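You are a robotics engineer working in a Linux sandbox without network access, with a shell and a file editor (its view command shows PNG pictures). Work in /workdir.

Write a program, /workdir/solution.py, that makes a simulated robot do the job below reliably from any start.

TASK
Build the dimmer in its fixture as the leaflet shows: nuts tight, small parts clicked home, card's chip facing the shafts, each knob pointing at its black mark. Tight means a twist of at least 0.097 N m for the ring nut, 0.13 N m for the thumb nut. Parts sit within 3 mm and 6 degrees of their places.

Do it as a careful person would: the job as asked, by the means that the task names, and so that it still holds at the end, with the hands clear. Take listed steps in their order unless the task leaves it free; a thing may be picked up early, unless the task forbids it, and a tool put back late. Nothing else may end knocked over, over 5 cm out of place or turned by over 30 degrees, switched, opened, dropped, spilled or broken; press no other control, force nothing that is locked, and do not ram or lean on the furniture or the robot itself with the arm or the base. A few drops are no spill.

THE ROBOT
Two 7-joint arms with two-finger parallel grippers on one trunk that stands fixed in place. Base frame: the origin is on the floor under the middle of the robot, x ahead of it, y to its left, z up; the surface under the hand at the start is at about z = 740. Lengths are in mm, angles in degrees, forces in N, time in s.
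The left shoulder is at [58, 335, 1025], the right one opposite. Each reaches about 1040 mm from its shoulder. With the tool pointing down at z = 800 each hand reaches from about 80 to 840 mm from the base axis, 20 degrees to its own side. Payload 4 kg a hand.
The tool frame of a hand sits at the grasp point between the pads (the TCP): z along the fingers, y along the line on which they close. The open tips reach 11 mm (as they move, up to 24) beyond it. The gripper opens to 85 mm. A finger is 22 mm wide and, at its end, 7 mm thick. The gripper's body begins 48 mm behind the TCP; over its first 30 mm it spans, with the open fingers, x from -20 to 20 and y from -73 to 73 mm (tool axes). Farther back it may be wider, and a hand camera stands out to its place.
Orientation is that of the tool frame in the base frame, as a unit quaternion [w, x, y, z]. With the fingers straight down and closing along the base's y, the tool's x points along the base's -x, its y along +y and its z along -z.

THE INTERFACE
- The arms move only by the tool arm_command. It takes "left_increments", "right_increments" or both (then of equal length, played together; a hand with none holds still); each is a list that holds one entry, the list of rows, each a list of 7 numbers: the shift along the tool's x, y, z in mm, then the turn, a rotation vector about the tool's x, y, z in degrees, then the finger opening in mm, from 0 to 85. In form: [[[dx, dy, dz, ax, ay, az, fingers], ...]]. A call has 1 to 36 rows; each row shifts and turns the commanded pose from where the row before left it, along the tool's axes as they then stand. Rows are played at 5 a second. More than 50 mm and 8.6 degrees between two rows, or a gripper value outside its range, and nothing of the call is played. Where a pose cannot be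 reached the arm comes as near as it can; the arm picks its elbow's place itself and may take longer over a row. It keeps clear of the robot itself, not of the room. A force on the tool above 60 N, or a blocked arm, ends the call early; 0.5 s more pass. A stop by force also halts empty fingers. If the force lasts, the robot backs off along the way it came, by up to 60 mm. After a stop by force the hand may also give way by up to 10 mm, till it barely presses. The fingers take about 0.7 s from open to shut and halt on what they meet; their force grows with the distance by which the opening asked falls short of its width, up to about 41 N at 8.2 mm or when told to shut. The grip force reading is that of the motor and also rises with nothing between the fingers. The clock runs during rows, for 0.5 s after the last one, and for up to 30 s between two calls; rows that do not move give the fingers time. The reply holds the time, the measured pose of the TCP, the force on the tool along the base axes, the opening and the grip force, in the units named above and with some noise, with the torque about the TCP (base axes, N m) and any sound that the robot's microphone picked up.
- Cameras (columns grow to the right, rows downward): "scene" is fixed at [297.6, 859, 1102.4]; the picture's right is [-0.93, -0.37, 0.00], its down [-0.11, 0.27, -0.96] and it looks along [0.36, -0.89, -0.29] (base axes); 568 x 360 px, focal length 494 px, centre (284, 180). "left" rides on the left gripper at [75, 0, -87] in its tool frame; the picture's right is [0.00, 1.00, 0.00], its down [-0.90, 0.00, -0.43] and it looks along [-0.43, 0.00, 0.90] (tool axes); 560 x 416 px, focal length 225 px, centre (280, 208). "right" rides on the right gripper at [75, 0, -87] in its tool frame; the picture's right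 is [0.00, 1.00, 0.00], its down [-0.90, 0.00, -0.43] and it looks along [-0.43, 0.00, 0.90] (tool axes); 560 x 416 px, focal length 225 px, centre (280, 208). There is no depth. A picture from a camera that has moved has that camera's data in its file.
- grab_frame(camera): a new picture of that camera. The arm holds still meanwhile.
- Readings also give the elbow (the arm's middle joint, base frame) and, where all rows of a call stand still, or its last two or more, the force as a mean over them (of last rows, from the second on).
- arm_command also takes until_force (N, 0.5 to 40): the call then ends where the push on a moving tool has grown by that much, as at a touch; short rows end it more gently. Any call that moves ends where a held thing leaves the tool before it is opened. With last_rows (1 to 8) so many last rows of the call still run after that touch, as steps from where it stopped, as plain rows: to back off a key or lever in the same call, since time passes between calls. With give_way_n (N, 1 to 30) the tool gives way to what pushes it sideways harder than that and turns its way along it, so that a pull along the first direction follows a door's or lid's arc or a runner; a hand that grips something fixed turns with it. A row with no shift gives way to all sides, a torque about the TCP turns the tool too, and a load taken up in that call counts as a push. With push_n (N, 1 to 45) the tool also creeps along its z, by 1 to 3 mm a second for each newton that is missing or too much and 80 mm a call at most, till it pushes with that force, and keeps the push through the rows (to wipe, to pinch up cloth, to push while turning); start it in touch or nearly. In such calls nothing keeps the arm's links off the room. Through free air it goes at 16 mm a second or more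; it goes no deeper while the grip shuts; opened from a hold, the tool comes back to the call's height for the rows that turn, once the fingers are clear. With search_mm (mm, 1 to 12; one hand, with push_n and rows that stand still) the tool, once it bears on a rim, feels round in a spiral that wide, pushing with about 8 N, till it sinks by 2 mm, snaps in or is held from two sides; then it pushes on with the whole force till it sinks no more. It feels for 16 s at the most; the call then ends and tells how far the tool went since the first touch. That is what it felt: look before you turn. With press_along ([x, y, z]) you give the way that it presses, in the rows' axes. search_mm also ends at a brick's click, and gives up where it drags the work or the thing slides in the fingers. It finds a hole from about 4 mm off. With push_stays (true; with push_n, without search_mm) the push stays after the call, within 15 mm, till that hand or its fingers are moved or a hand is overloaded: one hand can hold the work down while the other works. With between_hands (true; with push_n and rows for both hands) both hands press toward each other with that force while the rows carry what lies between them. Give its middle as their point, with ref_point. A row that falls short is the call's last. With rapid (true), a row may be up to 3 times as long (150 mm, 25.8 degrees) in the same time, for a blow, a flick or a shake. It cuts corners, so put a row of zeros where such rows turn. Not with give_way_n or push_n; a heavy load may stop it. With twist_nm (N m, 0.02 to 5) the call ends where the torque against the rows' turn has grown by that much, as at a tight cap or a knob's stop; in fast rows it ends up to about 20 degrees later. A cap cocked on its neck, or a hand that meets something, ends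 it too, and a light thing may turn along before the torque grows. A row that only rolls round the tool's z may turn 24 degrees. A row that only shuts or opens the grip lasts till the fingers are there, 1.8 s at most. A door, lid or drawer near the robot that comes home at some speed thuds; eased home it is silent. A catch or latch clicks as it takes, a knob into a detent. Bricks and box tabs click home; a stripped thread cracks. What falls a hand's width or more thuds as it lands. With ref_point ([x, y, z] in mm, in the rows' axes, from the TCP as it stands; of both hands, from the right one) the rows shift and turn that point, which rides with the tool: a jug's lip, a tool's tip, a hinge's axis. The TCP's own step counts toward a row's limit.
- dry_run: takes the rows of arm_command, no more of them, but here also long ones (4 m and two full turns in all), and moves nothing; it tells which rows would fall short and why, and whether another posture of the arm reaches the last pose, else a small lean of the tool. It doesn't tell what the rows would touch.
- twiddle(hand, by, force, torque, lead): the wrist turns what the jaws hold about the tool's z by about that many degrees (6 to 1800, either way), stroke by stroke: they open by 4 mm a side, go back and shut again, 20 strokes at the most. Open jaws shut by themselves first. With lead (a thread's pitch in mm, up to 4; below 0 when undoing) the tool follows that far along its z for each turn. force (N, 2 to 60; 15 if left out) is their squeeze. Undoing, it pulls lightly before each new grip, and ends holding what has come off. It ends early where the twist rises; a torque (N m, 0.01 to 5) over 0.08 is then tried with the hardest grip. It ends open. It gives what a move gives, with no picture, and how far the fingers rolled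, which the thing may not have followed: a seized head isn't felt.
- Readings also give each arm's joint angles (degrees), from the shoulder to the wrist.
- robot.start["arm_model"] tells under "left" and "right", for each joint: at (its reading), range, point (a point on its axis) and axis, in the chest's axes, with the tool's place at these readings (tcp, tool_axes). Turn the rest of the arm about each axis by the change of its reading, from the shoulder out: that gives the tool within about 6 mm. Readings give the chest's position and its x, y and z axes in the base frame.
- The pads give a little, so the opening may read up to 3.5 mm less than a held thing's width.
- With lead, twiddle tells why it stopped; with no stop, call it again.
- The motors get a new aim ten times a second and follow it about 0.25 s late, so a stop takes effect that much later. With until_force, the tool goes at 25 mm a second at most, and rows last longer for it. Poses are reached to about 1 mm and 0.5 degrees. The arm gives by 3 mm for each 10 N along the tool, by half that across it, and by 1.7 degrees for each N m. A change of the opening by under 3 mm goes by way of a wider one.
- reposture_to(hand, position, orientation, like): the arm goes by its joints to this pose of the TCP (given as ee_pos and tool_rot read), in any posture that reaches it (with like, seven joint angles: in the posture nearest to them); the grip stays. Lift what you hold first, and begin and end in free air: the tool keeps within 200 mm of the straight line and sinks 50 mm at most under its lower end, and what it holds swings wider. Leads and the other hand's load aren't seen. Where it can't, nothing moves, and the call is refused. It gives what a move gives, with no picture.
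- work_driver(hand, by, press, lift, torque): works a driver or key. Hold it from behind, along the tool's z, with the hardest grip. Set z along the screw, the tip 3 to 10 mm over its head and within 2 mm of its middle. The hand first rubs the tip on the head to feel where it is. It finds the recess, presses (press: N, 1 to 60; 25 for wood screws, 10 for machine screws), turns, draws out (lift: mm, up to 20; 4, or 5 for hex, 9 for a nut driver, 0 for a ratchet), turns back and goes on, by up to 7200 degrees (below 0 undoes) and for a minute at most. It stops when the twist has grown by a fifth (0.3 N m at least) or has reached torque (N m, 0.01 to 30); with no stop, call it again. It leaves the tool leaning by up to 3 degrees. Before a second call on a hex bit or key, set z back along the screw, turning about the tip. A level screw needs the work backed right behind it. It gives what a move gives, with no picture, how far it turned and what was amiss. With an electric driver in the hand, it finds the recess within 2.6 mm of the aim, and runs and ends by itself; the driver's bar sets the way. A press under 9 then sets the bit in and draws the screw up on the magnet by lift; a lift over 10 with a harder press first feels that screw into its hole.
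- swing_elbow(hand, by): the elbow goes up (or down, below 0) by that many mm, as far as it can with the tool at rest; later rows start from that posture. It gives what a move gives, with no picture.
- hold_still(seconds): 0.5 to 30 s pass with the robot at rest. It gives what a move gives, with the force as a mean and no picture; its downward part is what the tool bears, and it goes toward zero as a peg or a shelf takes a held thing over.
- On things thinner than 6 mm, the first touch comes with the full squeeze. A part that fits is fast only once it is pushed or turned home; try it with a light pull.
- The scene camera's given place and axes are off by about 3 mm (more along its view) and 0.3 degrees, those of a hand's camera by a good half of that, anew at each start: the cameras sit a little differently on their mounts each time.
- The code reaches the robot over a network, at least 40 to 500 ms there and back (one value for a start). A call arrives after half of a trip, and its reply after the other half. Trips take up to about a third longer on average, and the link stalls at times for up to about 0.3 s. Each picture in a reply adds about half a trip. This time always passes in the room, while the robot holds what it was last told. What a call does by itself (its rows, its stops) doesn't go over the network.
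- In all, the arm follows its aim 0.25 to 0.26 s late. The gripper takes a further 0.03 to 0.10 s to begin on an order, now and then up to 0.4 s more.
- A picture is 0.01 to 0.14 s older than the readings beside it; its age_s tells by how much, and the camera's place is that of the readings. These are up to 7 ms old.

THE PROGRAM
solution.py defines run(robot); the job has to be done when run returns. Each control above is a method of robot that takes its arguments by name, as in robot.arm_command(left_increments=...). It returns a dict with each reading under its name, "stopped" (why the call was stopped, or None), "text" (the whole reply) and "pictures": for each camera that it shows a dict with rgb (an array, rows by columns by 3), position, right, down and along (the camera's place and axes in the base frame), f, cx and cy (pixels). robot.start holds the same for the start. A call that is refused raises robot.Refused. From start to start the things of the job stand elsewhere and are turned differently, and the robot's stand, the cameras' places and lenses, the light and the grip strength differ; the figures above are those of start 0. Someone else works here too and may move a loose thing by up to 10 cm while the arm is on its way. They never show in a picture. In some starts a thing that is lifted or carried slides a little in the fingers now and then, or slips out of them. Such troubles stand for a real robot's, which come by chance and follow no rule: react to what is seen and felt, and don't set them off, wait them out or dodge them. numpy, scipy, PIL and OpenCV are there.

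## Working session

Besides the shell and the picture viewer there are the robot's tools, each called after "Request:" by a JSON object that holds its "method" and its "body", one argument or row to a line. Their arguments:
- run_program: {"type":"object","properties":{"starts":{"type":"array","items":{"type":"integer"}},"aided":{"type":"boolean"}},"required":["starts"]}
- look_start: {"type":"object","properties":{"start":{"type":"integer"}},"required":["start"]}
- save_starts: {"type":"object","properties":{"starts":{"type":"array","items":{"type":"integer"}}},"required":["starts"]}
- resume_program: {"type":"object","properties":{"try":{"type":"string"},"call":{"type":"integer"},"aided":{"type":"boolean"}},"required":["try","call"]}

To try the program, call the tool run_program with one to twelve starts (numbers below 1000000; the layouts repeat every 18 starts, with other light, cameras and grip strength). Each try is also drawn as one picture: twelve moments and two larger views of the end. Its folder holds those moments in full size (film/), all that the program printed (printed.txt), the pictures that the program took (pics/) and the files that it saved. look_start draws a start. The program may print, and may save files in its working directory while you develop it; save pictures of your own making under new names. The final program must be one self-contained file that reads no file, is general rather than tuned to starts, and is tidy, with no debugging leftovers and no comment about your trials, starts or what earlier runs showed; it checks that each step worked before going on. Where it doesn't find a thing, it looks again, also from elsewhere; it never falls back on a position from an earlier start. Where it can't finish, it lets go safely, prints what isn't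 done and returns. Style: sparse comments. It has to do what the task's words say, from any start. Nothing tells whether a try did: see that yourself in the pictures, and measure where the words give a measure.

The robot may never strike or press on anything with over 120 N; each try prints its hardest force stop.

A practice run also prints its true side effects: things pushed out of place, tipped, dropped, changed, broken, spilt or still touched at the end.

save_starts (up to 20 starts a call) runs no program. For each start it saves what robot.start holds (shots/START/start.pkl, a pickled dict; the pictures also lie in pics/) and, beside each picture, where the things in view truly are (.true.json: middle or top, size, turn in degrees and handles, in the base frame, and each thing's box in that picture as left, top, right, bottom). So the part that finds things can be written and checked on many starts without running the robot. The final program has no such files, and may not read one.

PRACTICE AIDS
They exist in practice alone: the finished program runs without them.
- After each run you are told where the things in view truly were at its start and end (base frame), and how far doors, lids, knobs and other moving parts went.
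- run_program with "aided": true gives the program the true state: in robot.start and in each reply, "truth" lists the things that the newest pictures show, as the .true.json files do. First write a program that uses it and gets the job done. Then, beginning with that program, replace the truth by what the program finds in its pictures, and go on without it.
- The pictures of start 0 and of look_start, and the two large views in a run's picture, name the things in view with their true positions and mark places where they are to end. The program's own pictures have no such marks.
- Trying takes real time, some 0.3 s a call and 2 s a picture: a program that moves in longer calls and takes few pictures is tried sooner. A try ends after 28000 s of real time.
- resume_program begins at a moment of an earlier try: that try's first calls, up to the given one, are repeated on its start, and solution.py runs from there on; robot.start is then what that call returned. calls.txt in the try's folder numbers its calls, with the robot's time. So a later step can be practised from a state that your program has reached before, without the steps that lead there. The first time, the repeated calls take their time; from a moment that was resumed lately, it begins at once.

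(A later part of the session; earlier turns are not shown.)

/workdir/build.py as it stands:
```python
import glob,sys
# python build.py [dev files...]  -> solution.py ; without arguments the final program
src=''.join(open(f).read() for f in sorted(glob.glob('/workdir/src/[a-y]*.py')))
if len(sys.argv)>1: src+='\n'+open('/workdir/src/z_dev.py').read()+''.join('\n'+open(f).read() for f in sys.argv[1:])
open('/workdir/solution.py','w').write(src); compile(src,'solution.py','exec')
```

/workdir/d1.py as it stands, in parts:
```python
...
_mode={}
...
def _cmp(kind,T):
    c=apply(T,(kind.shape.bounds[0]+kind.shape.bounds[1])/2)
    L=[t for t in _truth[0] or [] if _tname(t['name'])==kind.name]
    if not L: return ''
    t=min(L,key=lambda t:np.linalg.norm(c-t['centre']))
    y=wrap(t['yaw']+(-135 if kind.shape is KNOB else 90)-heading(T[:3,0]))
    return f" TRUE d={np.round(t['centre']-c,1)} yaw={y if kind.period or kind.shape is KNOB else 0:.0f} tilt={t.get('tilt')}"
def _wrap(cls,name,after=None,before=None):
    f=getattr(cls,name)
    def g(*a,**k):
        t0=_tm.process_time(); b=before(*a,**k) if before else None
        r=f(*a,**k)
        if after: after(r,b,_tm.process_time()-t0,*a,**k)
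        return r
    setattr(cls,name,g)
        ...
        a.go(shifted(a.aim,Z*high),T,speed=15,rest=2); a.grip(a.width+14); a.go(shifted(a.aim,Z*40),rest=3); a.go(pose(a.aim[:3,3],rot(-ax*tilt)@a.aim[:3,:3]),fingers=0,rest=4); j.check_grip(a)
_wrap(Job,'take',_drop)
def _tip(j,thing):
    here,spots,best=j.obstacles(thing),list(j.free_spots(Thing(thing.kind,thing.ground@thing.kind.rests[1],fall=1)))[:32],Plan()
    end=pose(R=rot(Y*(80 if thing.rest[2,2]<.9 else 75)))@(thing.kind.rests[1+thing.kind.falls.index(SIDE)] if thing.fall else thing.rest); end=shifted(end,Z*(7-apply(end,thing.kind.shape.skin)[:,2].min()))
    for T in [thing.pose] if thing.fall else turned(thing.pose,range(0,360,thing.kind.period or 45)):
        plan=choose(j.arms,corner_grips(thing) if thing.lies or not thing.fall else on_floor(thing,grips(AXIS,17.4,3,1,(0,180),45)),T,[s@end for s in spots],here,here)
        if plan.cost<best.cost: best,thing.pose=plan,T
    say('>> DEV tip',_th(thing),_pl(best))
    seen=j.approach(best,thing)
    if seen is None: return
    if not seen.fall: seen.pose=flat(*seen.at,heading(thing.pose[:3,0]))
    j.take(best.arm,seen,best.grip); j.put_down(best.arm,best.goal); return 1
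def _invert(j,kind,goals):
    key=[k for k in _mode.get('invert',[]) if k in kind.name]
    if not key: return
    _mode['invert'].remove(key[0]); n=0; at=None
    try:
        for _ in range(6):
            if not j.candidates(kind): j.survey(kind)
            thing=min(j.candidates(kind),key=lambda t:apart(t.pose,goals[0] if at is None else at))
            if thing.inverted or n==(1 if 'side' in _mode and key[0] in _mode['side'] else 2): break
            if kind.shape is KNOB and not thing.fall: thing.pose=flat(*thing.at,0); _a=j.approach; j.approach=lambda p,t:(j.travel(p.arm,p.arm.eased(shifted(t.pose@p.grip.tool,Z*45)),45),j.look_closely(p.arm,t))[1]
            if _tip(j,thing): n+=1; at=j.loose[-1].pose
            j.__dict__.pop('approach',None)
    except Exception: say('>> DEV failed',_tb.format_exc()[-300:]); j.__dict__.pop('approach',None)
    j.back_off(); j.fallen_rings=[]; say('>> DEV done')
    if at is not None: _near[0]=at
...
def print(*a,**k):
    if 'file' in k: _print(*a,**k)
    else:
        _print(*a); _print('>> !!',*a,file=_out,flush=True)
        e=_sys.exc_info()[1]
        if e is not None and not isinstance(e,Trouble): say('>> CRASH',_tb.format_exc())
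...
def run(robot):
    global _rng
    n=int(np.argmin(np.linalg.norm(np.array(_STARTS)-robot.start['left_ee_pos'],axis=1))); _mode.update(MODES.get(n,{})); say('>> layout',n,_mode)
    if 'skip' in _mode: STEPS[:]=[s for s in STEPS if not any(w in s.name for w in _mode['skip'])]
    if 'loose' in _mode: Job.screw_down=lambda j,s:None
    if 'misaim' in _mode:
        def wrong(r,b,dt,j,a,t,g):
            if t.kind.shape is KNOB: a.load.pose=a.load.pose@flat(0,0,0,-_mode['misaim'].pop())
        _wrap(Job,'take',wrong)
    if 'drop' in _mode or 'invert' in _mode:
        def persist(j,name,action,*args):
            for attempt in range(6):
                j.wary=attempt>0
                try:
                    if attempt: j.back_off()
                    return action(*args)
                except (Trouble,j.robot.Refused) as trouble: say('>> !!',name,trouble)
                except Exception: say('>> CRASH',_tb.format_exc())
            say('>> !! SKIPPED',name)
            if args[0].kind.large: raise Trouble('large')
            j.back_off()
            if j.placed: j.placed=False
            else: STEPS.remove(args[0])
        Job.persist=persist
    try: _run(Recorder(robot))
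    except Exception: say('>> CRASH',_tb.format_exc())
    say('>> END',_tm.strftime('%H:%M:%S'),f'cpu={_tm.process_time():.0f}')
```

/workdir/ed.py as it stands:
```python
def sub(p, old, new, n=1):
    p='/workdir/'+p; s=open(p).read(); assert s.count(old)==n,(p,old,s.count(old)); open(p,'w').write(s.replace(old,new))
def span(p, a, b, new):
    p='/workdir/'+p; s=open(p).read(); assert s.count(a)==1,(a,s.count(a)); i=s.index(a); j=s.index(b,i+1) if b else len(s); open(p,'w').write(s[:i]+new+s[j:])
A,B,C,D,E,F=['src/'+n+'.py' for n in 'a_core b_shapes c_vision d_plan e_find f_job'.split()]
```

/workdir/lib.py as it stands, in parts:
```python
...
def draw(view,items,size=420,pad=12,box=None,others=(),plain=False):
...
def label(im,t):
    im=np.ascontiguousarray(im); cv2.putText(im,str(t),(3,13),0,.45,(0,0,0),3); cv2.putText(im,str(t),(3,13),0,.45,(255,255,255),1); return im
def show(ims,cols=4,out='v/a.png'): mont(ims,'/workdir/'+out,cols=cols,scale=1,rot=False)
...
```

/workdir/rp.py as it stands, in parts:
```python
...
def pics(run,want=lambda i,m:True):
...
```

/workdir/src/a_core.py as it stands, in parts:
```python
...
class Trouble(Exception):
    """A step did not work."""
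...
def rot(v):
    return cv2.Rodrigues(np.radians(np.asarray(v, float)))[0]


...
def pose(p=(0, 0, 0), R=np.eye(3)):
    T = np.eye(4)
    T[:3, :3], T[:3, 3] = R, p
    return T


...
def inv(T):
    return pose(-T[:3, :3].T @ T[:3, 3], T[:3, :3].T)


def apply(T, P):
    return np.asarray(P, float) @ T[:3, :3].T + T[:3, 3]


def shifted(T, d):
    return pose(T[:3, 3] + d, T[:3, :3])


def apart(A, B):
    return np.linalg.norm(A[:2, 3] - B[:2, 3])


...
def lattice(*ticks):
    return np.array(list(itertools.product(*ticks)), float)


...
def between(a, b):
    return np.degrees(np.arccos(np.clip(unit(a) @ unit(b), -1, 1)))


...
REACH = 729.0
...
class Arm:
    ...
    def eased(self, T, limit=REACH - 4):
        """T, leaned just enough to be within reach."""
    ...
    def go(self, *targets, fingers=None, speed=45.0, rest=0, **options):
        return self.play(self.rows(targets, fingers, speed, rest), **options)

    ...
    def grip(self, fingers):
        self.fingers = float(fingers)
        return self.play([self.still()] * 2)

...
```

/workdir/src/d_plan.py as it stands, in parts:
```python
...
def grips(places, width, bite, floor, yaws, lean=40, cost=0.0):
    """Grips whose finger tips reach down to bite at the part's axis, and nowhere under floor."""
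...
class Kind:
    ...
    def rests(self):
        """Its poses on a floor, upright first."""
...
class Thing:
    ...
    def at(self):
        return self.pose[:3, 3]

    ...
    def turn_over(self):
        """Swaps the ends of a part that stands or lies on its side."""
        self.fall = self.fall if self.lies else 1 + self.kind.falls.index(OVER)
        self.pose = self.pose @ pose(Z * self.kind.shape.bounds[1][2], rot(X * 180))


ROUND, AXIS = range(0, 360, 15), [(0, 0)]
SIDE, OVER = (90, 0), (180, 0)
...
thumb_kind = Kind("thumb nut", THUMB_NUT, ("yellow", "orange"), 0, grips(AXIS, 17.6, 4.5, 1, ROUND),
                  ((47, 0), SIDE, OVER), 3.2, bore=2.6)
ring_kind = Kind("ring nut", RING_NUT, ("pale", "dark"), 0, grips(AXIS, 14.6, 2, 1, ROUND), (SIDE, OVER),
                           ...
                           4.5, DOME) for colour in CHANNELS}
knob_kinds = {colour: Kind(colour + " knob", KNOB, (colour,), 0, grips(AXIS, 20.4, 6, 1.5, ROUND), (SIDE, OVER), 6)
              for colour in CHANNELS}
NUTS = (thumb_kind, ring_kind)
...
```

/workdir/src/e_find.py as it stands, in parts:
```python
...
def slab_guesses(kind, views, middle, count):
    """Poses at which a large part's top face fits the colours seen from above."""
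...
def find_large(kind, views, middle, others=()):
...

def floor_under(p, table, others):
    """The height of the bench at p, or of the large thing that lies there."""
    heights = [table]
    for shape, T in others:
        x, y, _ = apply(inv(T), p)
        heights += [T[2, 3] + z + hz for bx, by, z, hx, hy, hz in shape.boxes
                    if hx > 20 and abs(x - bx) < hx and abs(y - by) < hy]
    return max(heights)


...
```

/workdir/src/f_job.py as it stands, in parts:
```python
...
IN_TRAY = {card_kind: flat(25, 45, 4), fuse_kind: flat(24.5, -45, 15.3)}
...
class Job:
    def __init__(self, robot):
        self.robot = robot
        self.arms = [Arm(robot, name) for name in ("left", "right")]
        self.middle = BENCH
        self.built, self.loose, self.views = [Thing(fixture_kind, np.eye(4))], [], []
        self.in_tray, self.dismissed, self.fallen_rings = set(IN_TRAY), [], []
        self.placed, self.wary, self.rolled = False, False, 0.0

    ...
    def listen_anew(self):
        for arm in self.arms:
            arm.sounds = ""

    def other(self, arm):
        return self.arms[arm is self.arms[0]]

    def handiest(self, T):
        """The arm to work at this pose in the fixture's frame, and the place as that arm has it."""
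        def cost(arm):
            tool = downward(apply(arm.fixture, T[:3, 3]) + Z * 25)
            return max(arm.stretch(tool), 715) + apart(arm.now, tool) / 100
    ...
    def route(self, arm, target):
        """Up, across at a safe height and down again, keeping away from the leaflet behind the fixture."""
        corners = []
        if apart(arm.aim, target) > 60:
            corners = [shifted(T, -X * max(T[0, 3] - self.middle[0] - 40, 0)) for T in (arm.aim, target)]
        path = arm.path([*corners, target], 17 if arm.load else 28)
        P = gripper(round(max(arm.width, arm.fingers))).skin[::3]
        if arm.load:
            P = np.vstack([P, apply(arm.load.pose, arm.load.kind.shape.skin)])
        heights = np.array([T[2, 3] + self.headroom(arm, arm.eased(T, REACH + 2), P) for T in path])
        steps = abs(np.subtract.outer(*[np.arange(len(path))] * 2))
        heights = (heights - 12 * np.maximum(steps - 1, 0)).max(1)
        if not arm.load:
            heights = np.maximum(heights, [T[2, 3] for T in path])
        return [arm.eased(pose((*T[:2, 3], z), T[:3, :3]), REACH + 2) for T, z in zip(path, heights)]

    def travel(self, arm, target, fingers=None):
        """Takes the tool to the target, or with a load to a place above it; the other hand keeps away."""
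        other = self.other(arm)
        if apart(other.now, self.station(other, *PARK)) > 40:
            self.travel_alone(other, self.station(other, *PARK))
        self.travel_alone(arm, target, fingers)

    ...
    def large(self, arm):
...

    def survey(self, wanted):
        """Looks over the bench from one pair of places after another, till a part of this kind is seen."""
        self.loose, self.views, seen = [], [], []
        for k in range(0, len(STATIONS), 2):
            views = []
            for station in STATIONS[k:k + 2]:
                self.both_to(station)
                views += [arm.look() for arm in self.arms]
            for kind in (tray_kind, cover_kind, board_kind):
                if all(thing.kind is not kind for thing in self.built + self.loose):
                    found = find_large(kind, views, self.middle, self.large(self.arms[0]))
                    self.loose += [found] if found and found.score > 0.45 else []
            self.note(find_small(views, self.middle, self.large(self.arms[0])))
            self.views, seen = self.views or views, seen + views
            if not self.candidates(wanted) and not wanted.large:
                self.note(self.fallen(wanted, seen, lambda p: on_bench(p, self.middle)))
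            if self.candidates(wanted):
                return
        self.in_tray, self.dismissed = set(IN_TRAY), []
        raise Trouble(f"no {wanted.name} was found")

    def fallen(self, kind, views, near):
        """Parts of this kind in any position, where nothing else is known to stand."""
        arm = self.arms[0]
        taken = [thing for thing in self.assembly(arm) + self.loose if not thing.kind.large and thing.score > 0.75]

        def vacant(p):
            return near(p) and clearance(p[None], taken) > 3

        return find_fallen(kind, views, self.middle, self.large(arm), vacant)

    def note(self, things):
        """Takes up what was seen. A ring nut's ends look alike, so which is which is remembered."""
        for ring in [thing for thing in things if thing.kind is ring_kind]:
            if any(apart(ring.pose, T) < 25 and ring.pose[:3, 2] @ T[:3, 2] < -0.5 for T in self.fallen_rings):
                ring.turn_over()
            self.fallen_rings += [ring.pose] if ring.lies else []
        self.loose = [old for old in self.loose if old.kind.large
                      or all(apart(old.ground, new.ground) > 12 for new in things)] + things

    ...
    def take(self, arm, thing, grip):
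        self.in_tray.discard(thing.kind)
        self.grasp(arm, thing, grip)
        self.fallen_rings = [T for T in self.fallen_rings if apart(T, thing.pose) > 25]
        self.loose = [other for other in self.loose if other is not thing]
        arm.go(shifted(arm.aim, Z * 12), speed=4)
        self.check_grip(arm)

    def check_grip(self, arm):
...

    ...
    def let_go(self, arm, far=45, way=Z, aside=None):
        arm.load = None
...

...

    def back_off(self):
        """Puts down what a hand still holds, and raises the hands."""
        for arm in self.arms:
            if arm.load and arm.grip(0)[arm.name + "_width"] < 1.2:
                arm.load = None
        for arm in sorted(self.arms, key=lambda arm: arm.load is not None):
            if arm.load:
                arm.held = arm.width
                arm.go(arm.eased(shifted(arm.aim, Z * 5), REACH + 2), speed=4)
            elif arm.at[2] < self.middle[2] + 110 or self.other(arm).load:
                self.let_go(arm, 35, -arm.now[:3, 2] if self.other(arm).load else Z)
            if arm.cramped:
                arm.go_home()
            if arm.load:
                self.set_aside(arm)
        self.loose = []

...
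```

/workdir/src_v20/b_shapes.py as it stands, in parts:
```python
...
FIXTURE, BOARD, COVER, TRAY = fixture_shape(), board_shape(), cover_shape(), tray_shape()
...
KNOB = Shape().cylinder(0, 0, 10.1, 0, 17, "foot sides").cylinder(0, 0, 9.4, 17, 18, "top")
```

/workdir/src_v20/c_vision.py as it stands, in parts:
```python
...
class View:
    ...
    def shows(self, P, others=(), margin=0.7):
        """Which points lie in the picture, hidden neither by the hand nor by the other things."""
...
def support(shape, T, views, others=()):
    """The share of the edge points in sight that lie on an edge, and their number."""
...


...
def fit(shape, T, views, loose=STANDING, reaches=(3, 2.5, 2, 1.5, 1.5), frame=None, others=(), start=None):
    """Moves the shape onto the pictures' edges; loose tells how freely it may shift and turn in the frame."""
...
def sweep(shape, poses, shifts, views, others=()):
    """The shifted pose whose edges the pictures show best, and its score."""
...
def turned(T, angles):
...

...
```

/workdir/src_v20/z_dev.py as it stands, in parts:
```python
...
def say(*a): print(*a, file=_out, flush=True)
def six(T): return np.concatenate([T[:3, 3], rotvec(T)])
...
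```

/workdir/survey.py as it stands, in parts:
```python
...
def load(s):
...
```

View /workdir/v/a.png

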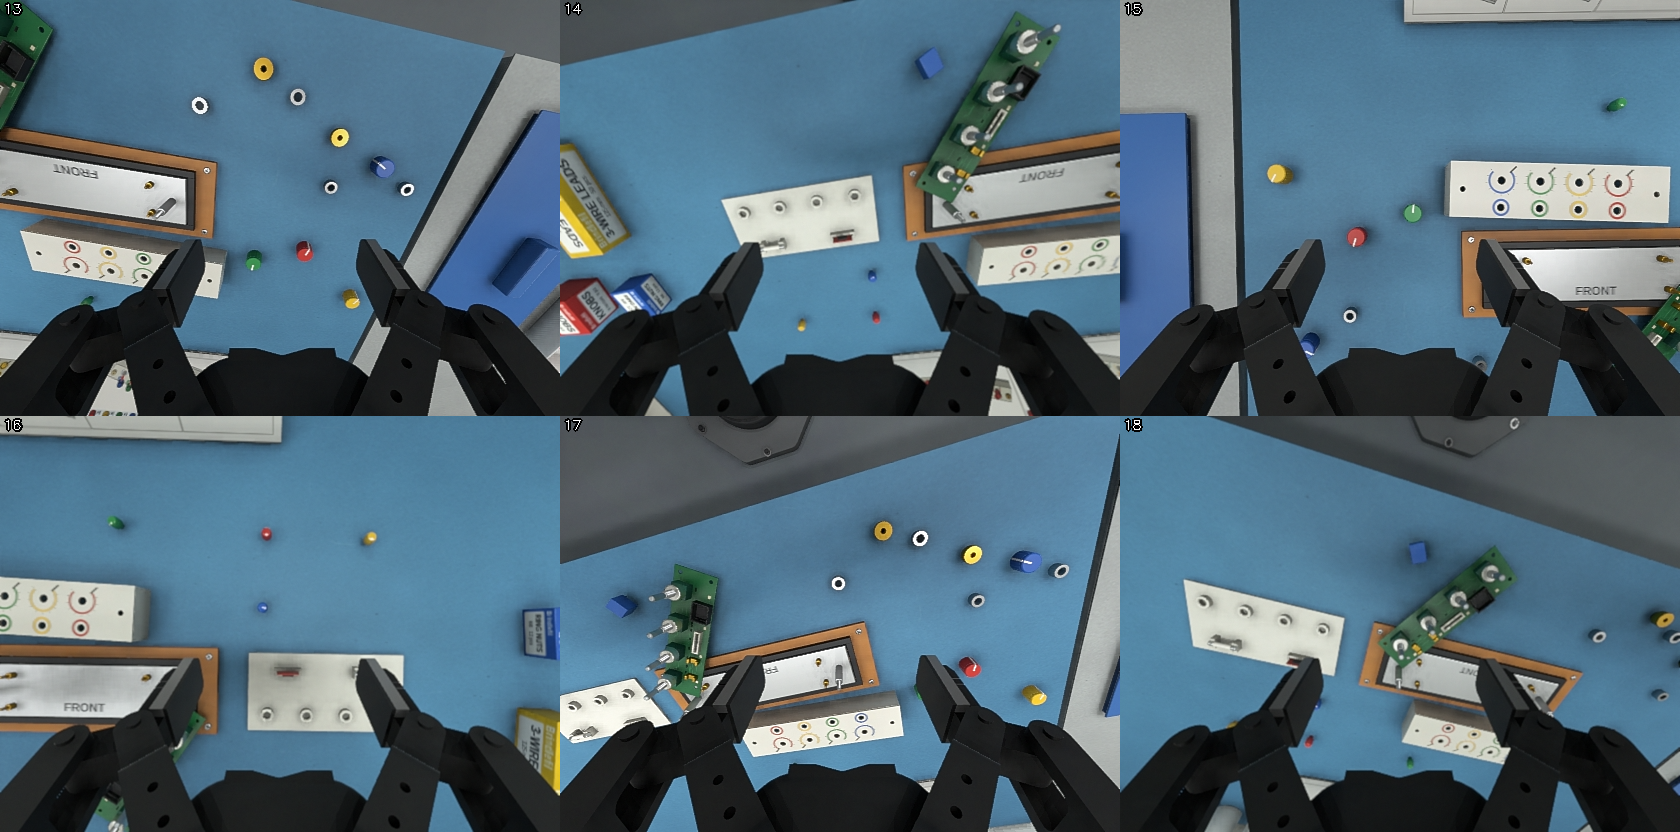

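```bash
cd /workdir && cp -r src src_v21 && cat > e60.py <<'E'
from ed import *
sub(E,'''def floor_under(p, table, others):''','''def find_askew(kind, views, middle, others):
    """A large part that has fallen onto other things, so that it is raised or tilted."""
    guesses = [guess for height in range(0, 50, 8) for guess in slab_guesses(kind, views, middle + Z * height, 2)]
    face = Z * 2 * kind.shape.boxes[0, 5]
    tilts = [pose(face, rot(v)) @ pose(-face) for v in lattice(range(-20, 21, 5), range(-24, 25, 12), (-3, 3))]
    shifts, found = lattice(range(-9, 10, 3), range(-9, 10, 3), range(-8, 9, 4)), []
    for guess, _ in sorted(guesses, key=lambda guess: -guess[1])[:4]:
        seen = [view.shows(apply(guess, face + kind.shape.points[::5] * (1, 1, 0))).mean() for view in views]
        near = [views[k] for k in np.argsort(seen)[-3:] if seen[k] > 0.3]
        for T in turned(guess, (0, 180)) if near else ():
            T = sweep(kind.shape, [T @ tilt for tilt in tilts], shifts, near)[0]
            T = fit(kind.shape, T, near, (20,) * 6, (5, 4, 4, 3, 3, 2, 2, 1.5, 1.5))
            if apply(T, kind.shape.skin)[:, 2].min() > middle[2] - 5:
                found.append(Thing(kind, T, support(kind.shape, T, near, others)[0]))
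        if found and max(thing.score for thing in found) > 0.6:
            break
    return max(found, key=lambda thing: thing.score, default=None)


def floor_under(p, table, others):''')
E
python e60.py && cat > t61.py <<'E'
from rp import *
V=list(pics('021_start17',lambda i,m:13<=i<=24))
F=V[0].F; others=[Thing(fixture_kind,F)]
ims=[]
for views in (V[:4],V[4:8],V[8:12]):
    t0=time.time()
    a=find_large(board_kind,views,F[:3,3],others)
    r=find_askew(board_kind,views,F[:3,3],others)
    print(a and a.score, r and (six(r.pose),r.score,apply(r.pose,[0,0,24.5]),between(r.pose[:3,2],Z)),time.time()-t0)
    if r:
        for v in views:
            if v.shows(apply(r.pose,BOARD.points)).mean()>.4: ims.append(label(draw(v,[tuple(r)],330),v.i))
show(ims,4)
E
python t61.py
```

```text
0.46553934416792836 (array([554.28, -28.33, 748.1 ,  -2.76,  -5.02,  56.31]), np.float64(0.7302359215281794), array([551.94, -28.31, 772.49]), np.float64(5.4986671904455875)) 7.070002317428589
0.4604275758707982 (array([554.17, -28.56, 748.81,  -2.78,  -4.62,  56.35]), np.float64(0.7392515740829343), array([551.96, -28.45, 773.21]), np.float64(5.173763640104936)) 8.058162927627563
0.45482786891149524 (array([555.05, -27.62, 747.47,  -2.65,  -5.43,  56.11]), np.float64(0.6702607148543223), array([552.57, -27.71, 771.85]), np.float64(5.80325667812762)) 6.36493992805481
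```

```bash
cd /workdir && for k in board cover; do echo $k; grep -h "^>> survey" runs/02[01]_*/out.txt runs/019_*/out.txt 2>/dev/null | grep -o "('$k', [-0-9]*, [-0-9]*, [0-9]*" | awk -F', ' '{print $4}' | sort -n | tr '\n' ' '; echo; grep -h "^>> hover" runs/02[01]_*/out.txt runs/019_*/out.txt 2>/dev/null| grep " $k " | grep -o "s=[0-9.]*" | sort | tr '\n' ' '; echo; done; grep -h "^>> inhand" -B6 runs/021_start{4,5,11,12,14,16}/out.txt | grep -A7 -E "grasp.*(board|cover)" | grep -E "inhand|grasp" | cut -c1-150
```

```text
board
63 64 64 66 69 71 71 72 72 72 72 72 72 72 74 75 75 76 76 76 77 77 77 77 77 77 78 78 78 79 
s=0.65 s=0.65 s=0.65 s=0.65 s=0.67 s=0.67 s=0.67 s=0.67 s=0.68 s=0.68 s=0.68 s=0.68 s=0.69 s=0.69 s=0.70 s=0.70 s=0.70 s=0.70 s=0.70 s=0.70 s=0.70 s=0.70 s=0.70 s=0.70 s=0.71 s=0.71 s=0.71 s=0.71 s=0.71 s=0.72 s=0.73 
cover
66 66 67 67 69 69 69 70 70 70 70 70 71 71 72 72 72 72 72 73 73 74 74 75 75 75 75 76 77 77 77 77 77 77 77 77 77 78 78 78 78 78 78 78 79 79 79 79 79 79 79 79 80 80 80 80 80 82 82 82 82 83 83 83 84 
s=0.61 s=0.66 s=0.70 s=0.73 s=0.74 s=0.75 s=0.76 s=0.76 s=0.77 s=0.77 s=0.78 s=0.79 s=0.79 s=0.79 s=0.80 s=0.80 s=0.80 s=0.80 s=0.81 s=0.81 s=0.82 s=0.82 s=0.82 s=0.84 s=0.84 s=0.86 s=0.86 s=0.86 s=0.86 s=0.87 s=0.87 s=0.88 s=0.88 s=0.88 
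>> grasp left board [851.24 329.03 739.51] w=16.8 g=26.1 yaw=191 stretch=722
>> inhand [-0.73 -0.03  0.33] [ 0.02 -0.24 -0.09] sup 0.72 203  TRUE d=[-0.7 -0.7  0.3] yaw=-0 tilt=0
>> grasp right cover [ 590.21 -349.75  739.51] w=58.2 g=24.9 yaw=284 stretch=533
>> inhand [ 0.42 -0.   -0.64] [-0.   -0.3   0.48] sup 0.71 201  TRUE d=[ 0.2  0.3 -0.2] yaw=1 tilt=0
>> grasp right board [ 589.71 -190.12  740.24] w=16.8 g=37.8 yaw=105 stretch=566
>> inhand [0.5  0.04 0.98] [0.   0.11 0.12] sup 0.66 192  TRUE d=[0.4 0.3 1.2] yaw=0 tilt=0
>> grasp left relay [559.31 -76.1  740.24] w=19.4 g=37.9 yaw=176 stretch=646
>> grasp right cover [823.99  18.52 740.24] w=57.9 g=37.9 yaw=238 stretch=709
>> inhand [0.08 0.   1.04] [ 0.46  0.17 -0.81] sup 0.58 230  TRUE d=[ 0.3 -0.4  0.6] yaw=-1 tilt=0
>> grasp left board [828.52 248.22 739.64] w=17.0 g=40.7 yaw=144 stretch=716
>> inhand [ 1.14 -0.01  0.02] [ 0.01  0.16 -0.05] sup 0.66 195  TRUE d=[ 0.5 -0.3 -0.1] yaw=-0 tilt=0
>> grasp right cover [ 591.84 -300.14  739.64] w=57.6 g=40.8 yaw=270 stretch=534
>> inhand [ 0.58  0.   -0.93] [-0.03 -0.06  0.29] sup 0.78 201  TRUE d=[-0.4 -0.6 -0.2] yaw=0 tilt=0
>> grasp left board [742.58 260.33 739.98] w=16.8 g=40.8 yaw=90 stretch=677
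>> inhand [0.75 0.13 1.17] [-0.    0.78  0.36] sup 0.63 179  TRUE d=[ 0.1 -1.   1.2] yaw=0 tilt=0
>> grasp right cover [725.39 -58.15 739.98] w=57.7 g=40.5 yaw=255 stretch=721
>> inhand [ 0.64 -0.   -0.54] [0.   0.23 0.21] sup 0.77 194  TRUE d=[-0.3 -1.  -0.5] yaw=0 tilt=0
>> grasp left board [824.61 348.98 739.67] w=16.5 g=25.5 yaw=155 stretch=724
>> inhand [-0.38  0.03  0.17] [-0.01  0.03  0.08] sup 0.69 196  TRUE d=[-0.9 -0.1  0.3] yaw=0 tilt=0
>> grasp left cover [744.74  87.73 739.67] w=58.1 g=26.2 yaw=283 stretch=713
>> inhand [ 0.4   0.   -0.79] [-0.    0.02 -0.01] sup 0.78 200  TRUE d=[-0.9 -0.1 -0.3] yaw=0 tilt=0
>> grasp left board [720.89 232.76 739.96] w=16.9 g=23.7 yaw=76 stretch=663
>> inhand [-0.05 -0.08  0.66] [-0.   -0.1  -0.22] sup 0.62 180  TRUE d=[ 0.8  0.6 -0.2] yaw=-1 tilt=1
>> grasp right relay [ 720.49 -246.48  739.96] w=18.7 g=23.7 yaw=178 stretch=668
>> grasp right cover [725.69 -63.97 739.96] w=57.9 g=23.5 yaw=268 stretch=719
>> inhand [-0.69 -0.02  6.3 ] [ 0.    0.33 -0.38] sup 0.63 223  TRUE d=[-0.2 -0.8 -0.8] yaw=-0 tilt=1
```

```bash
cd /workdir && cat > e61.py <<'E'
from ed import *
sub(D,"((47, 0), SIDE, OVER), 3.2, bore=2.6)","((47, 0), SIDE, OVER), bore=2.6)")
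sub(D,"""grips(AXIS, 20.4, 6, 1.5, ROUND), (SIDE, OVER), 6)
""","""grips(AXIS, 20.4, 6, 1.5, ROUND), (SIDE, OVER))
""")
sub(F,"self.in_tray, self.dismissed, self.fallen_rings = set(IN_TRAY), [], []","self.in_tray, self.dismissed, self.lying = set(IN_TRAY), [], []")
sub(F,"self.fallen_rings = [T for T in self.fallen_rings if apart(T, thing.pose) > 25]","self.lying = [T for T in self.lying if apart(T, thing.pose) > 25]")
span(F,'''        """Takes up what was seen. A ring''','''        self.loose = [old for old in self.loose if old.kind.large
''','''        """Takes up what was seen. Where a part's ends look alike, which is which is remembered."""
        for thing in things:
            if thing.kind is ring_kind or thing.kind.shape is KNOB and thing.lies and not thing.inverted:
                if any(apart(thing.pose, T) < 25 and thing.pose[:3, 2] @ T[:3, 2] < -0.5 for T in self.lying):
                    thing.turn_over()
                self.lying += [thing.pose] if thing.lies else []
''')
sub(F,'''                    found = find_large(kind, views, self.middle, self.large(self.arms[0]))
                    self.loose += [found] if found and found.score > 0.45 else []
''','''                    self.loose += self.large_part(kind, views, kind is wanted)
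''')
sub(F,'''    def fallen(self, kind, views, near):''','''    def large_part(self, kind, views, wanted):
        """The part if the views show it; one that is wanted may also lie askew."""
        others = self.large(self.arms[0])
        level = find_large(kind, views, self.middle, others)
        score = level.score if level else 0
        if wanted and (self.wary or score < 0.6):
            askew = find_askew(kind, views, self.middle, others)
            if askew and askew.score > max(score + 0.06, 0.55):
                return [askew]
        return [level] if score > 0.45 else []

    def fallen(self, kind, views, near):''')
span(F,'''        for arm in self.arms:
            if arm.load and arm.grip(0)''','''            if arm.cramped:
''','''        for arm in self.arms:
            if arm.load and arm.grip(0)[arm.name + "_width"] < (arm.held - 2.5 if arm.load.kind.large else 1.2):
                self.abandon(arm)
        for arm in sorted(self.arms, key=lambda arm: arm.load is not None):
            if arm.load:
                arm.held = arm.width
                arm.go(arm.eased(shifted(arm.aim, Z * 5), REACH + 2), speed=4)
            elif arm.at[2] < self.middle[2] + 110 or self.other(arm).load:
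                self.let_go(arm, 35, -arm.now[:3, 2] if self.other(arm).load else Z)
''')
sub(F,'''    def back_off(self):''','''    def abandon(self, arm):
        """Lets go of a part that is no longer held as it was, if it still hangs in the fingers only once it rests."""
        if arm.width > 1.2:
            arm.go(shifted(arm.aim, Z * (self.middle[2] + 25 - arm.at[2])), speed=3, until_force=3)
        self.let_go(arm, 35, -arm.now[:3, 2] if self.other(arm).load else Z)

    def back_off(self):''')
sub(F,'''                if arm.load:
                    arm.go(shifted(arm.aim, Z * (self.middle[2] - arm.at[2])), speed=4, until_force=3)
                self.let_go(arm, 60)
''','''                if arm.load:
                    self.abandon(arm)
                self.let_go(arm, 60)
''')
E
python e61.py && sed -i 's/fallen_rings/lying/' d1.py && grep -n "def note" -A14 src/f_job.py && grep -n "def abandon" -A28 src/f_job.py; cat ed.py
```

```text
213:    def note(self, things):
214-        """Takes up what was seen. Where a part's ends look alike, which is which is remembered."""
215-        for thing in things:
216-            if thing.kind is ring_kind or thing.kind.shape is KNOB and thing.lies and not thing.inverted:
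217-                if any(apart(thing.pose, T) < 25 and thing.pose[:3, 2] @ T[:3, 2] < -0.5 for T in self.lying):
218-                    thing.turn_over()
219-                self.lying += [thing.pose] if thing.lies else []
220-        self.loose = [old for old in self.loose if old.kind.large
221-                      or all(apart(old.ground, new.ground) > 12 for new in things)] + things
222-
223-    def candidates(self, kind):
224-        if kind in self.in_tray:
225-            return [Thing(kind, thing.pose @ IN_TRAY[kind]) for thing in self.loose if thing.kind is tray_kind]
226-        return [thing for thing in self.loose if thing.kind is kind and thing.score > 0.5
227-                and all(apart(thing.pose, T) > 20 for T in self.dismissed)]
657:    def abandon(self, arm):
658-        """Lets go of a part that is no longer held as it was, if it still hangs in the fingers only once it rests."""
659-        if arm.width > 1.2:
660-            arm.go(shifted(arm.aim, Z * (self.middle[2] + 25 - arm.at[2])), speed=3, until_force=3)
661-        self.let_go(arm, 35, -arm.now[:3, 2] if self.other(arm).load else Z)
662-
663-    def back_off(self):
664-        """Puts down what a hand still holds, and raises the hands."""
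665-        for arm in self.arms:
666-            if arm.load and arm.grip(0)[arm.name + "_width"] < (arm.held - 2.5 if arm.load.kind.large else 1.2):
667-                self.abandon(arm)
668-        for arm in sorted(self.arms, key=lambda arm: arm.load is not None):
669-            if arm.load:
670-                arm.held = arm.width
671-                arm.go(arm.eased(shifted(arm.aim, Z * 5), REACH + 2), speed=4)
672-            elif arm.at[2] < self.middle[2] + 110 or self.other(arm).load:
673-                self.let_go(arm, 35, -arm.now[:3, 2] if self.other(arm).load else Z)
674-            if arm.cramped:
675-                arm.go_home()
676-            if arm.load:
677-                self.set_aside(arm)
678-        self.loose = []
679-
680-    def persist(self, name, action, *arguments):
681-        """Tries an action a few times, backing off after each failure."""
682-        for attempt in range(8):
683-            self.wary = attempt > 0
684-            try:
685-                if self.wary:
def sub(p, old, new, n=1):
    p='/workdir/'+p; s=open(p).read(); assert s.count(old)==n,(p,old,s.count(old)); open(p,'w').write(s.replace(old,new))
def span(p, a, b, new):
    p='/workdir/'+p; s=open(p).read(); assert s.count(a)==1,(a,s.count(a)); i=s.index(a); j=s.index(b,i+1) if b else len(s); open(p,'w').write(s[:i]+new+s[j:])
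A,B,C,D,E,F=['src/'+n+'.py' for n in 'a_core b_shapes c_vision d_plan e_find f_job'.split()]
```

```bash
cd /workdir && cat > e62.py <<'E'
from ed import *
span(F,'''    def abandon(self, arm):''','''    def back_off(self):''','''    def retreat(self, arm, always=False):
        """Opens a hand and takes it away from the bench or from the other hand."""
        if np.linalg.norm(arm.at - self.other(arm).at) < 120:
            self.let_go(arm, 35, -arm.now[:3, 2])
        elif always or arm.at[2] < self.middle[2] + 110:
            self.let_go(arm, 35)

    def abandon(self, arm):
        """Lets go of a part that is no longer held as it was; one that still hangs in the fingers is lowered first."""
        if arm.width > 1.2:
            arm.go(shifted(arm.aim, Z * (self.middle[2] + 25 - arm.at[2])), speed=3, until_force=3)
        self.retreat(arm, always=True)

''')
sub(F,'''            elif arm.at[2] < self.middle[2] + 110 or self.other(arm).load:
                self.let_go(arm, 35, -arm.now[:3, 2] if self.other(arm).load else Z)
''','''            else:
                self.retreat(arm)
''')
sub(F,'''                if arm.load:
                    self.abandon(arm)
                self.let_go(arm, 60)
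''','''                if arm.load:
                    self.abandon(arm)
                self.retreat(arm)
''')
sub('d1.py',"_wrap(Job,'take',_drop)\n","""_wrap(Job,'take',_drop)
def _fall(j,a,s,seat):
    L=_mode.get('fall',{}).get(s.name)
    if L:
        dx,dy,yaw,low=L.pop(0); say('>> FALL',s.name,dx,dy,yaw,low)
        tool=shifted(turned(seat,[yaw])[0],(dx,dy,0))@inv(a.load.pose); j.travel(a,tool)
        if low: a.go(shifted(a.aim,-Z*low),speed=5,until_force=4)
        a.grip(a.width+14); a.grip(0); j.check_grip(a); raise Trouble('dev: fell')
_wrap(Job,'insert',before=_fall)
_wrap(Job,'large_part',lambda r,b,dt,j,k,v,w: w and say('>> large',k.name,f'{dt:.0f}s',[f'{six(t.pose)} s={t.score:.2f}'+_cmp(k,t.pose) for t in r]))
""")
sub('d1.py',"if 'drop' in _mode or 'invert' in _mode:","if 'drop' in _mode or 'invert' in _mode or 'fall' in _mode:")
sub('d1.py',"for attempt in range(6):\n                j.wary","for attempt in range(9):\n                j.wary")
E
python e62.py && cat > m22.py <<'E'
_L=['relay','card','fuse','thumb','ring','lens','knob']
_S=['relay','card','fuse','right thumb','lens','channel']
MODES={0:{'skip':_L,'fall':{'board':[(0,0,0,0),(0,0,0,25)],'cover':[(0,0,0,0),(6,4,3,0)]}},
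       3:{'skip':_L,'fall':{'board':[(-40,30,0,0),(12,0,0,0)],'cover':[(15,10,0,0),(0,40,0,0)]}},
       6:{'skip':_L,'fall':{'board':[(10,-5,25,0),(0,60,0,0)],'cover':[(-45,0,0,0),(0,0,25,0)]}},
       8:{'skip':_L,'fall':{'board':[(0,120,0,0),(-20,0,-15,0)],'cover':[(0,-90,0,0),(-20,0,0,0)]}},
       7:{'skip':_L,'fall':{'board':[(-60,-50,30,0),(30,30,0,0)],'cover':[(-70,30,-20,0),(20,-20,10,0)]}},
       9:{'skip':_S,'loose':1,'invert':['thumb','red knob','yellow knob','green knob'],'side':['yellow knob','green knob']},
       13:{'skip':_S,'loose':1,'invert':['thumb','blue knob','yellow knob','red knob'],'side':['thumb','blue knob','red knob']}}
E
python build.py && python lint.py; python build.py d1.py m22.py && python -c "import solution"
```

```text
unused local i in together
unused local xx in edges
unused local xy in edges
unused local yy in edges
unused local steep in edges
unused local T in support
unused local others in support
unused local shape in fit
unused local others in fit
unused local T in turned
unused local thing in on_floor
unused local chart in slab_guesses
unused local face in slab_guesses
unused local near in find_large
unused local face in find_askew
unused local x in floor_under
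unused local y in floor_under
unused local p in lambda
unused local kind in find_fallen
unused local middle in find_fallen
unused local near in find_fallen
undefined self in top
undefined thing in top
unused local arm in assembly
unused local thing in obstacles
unused local slotted in set_aside
unused globals {'DOME', 'run', 'MARK'}
attrs on own objects not defined set()
```

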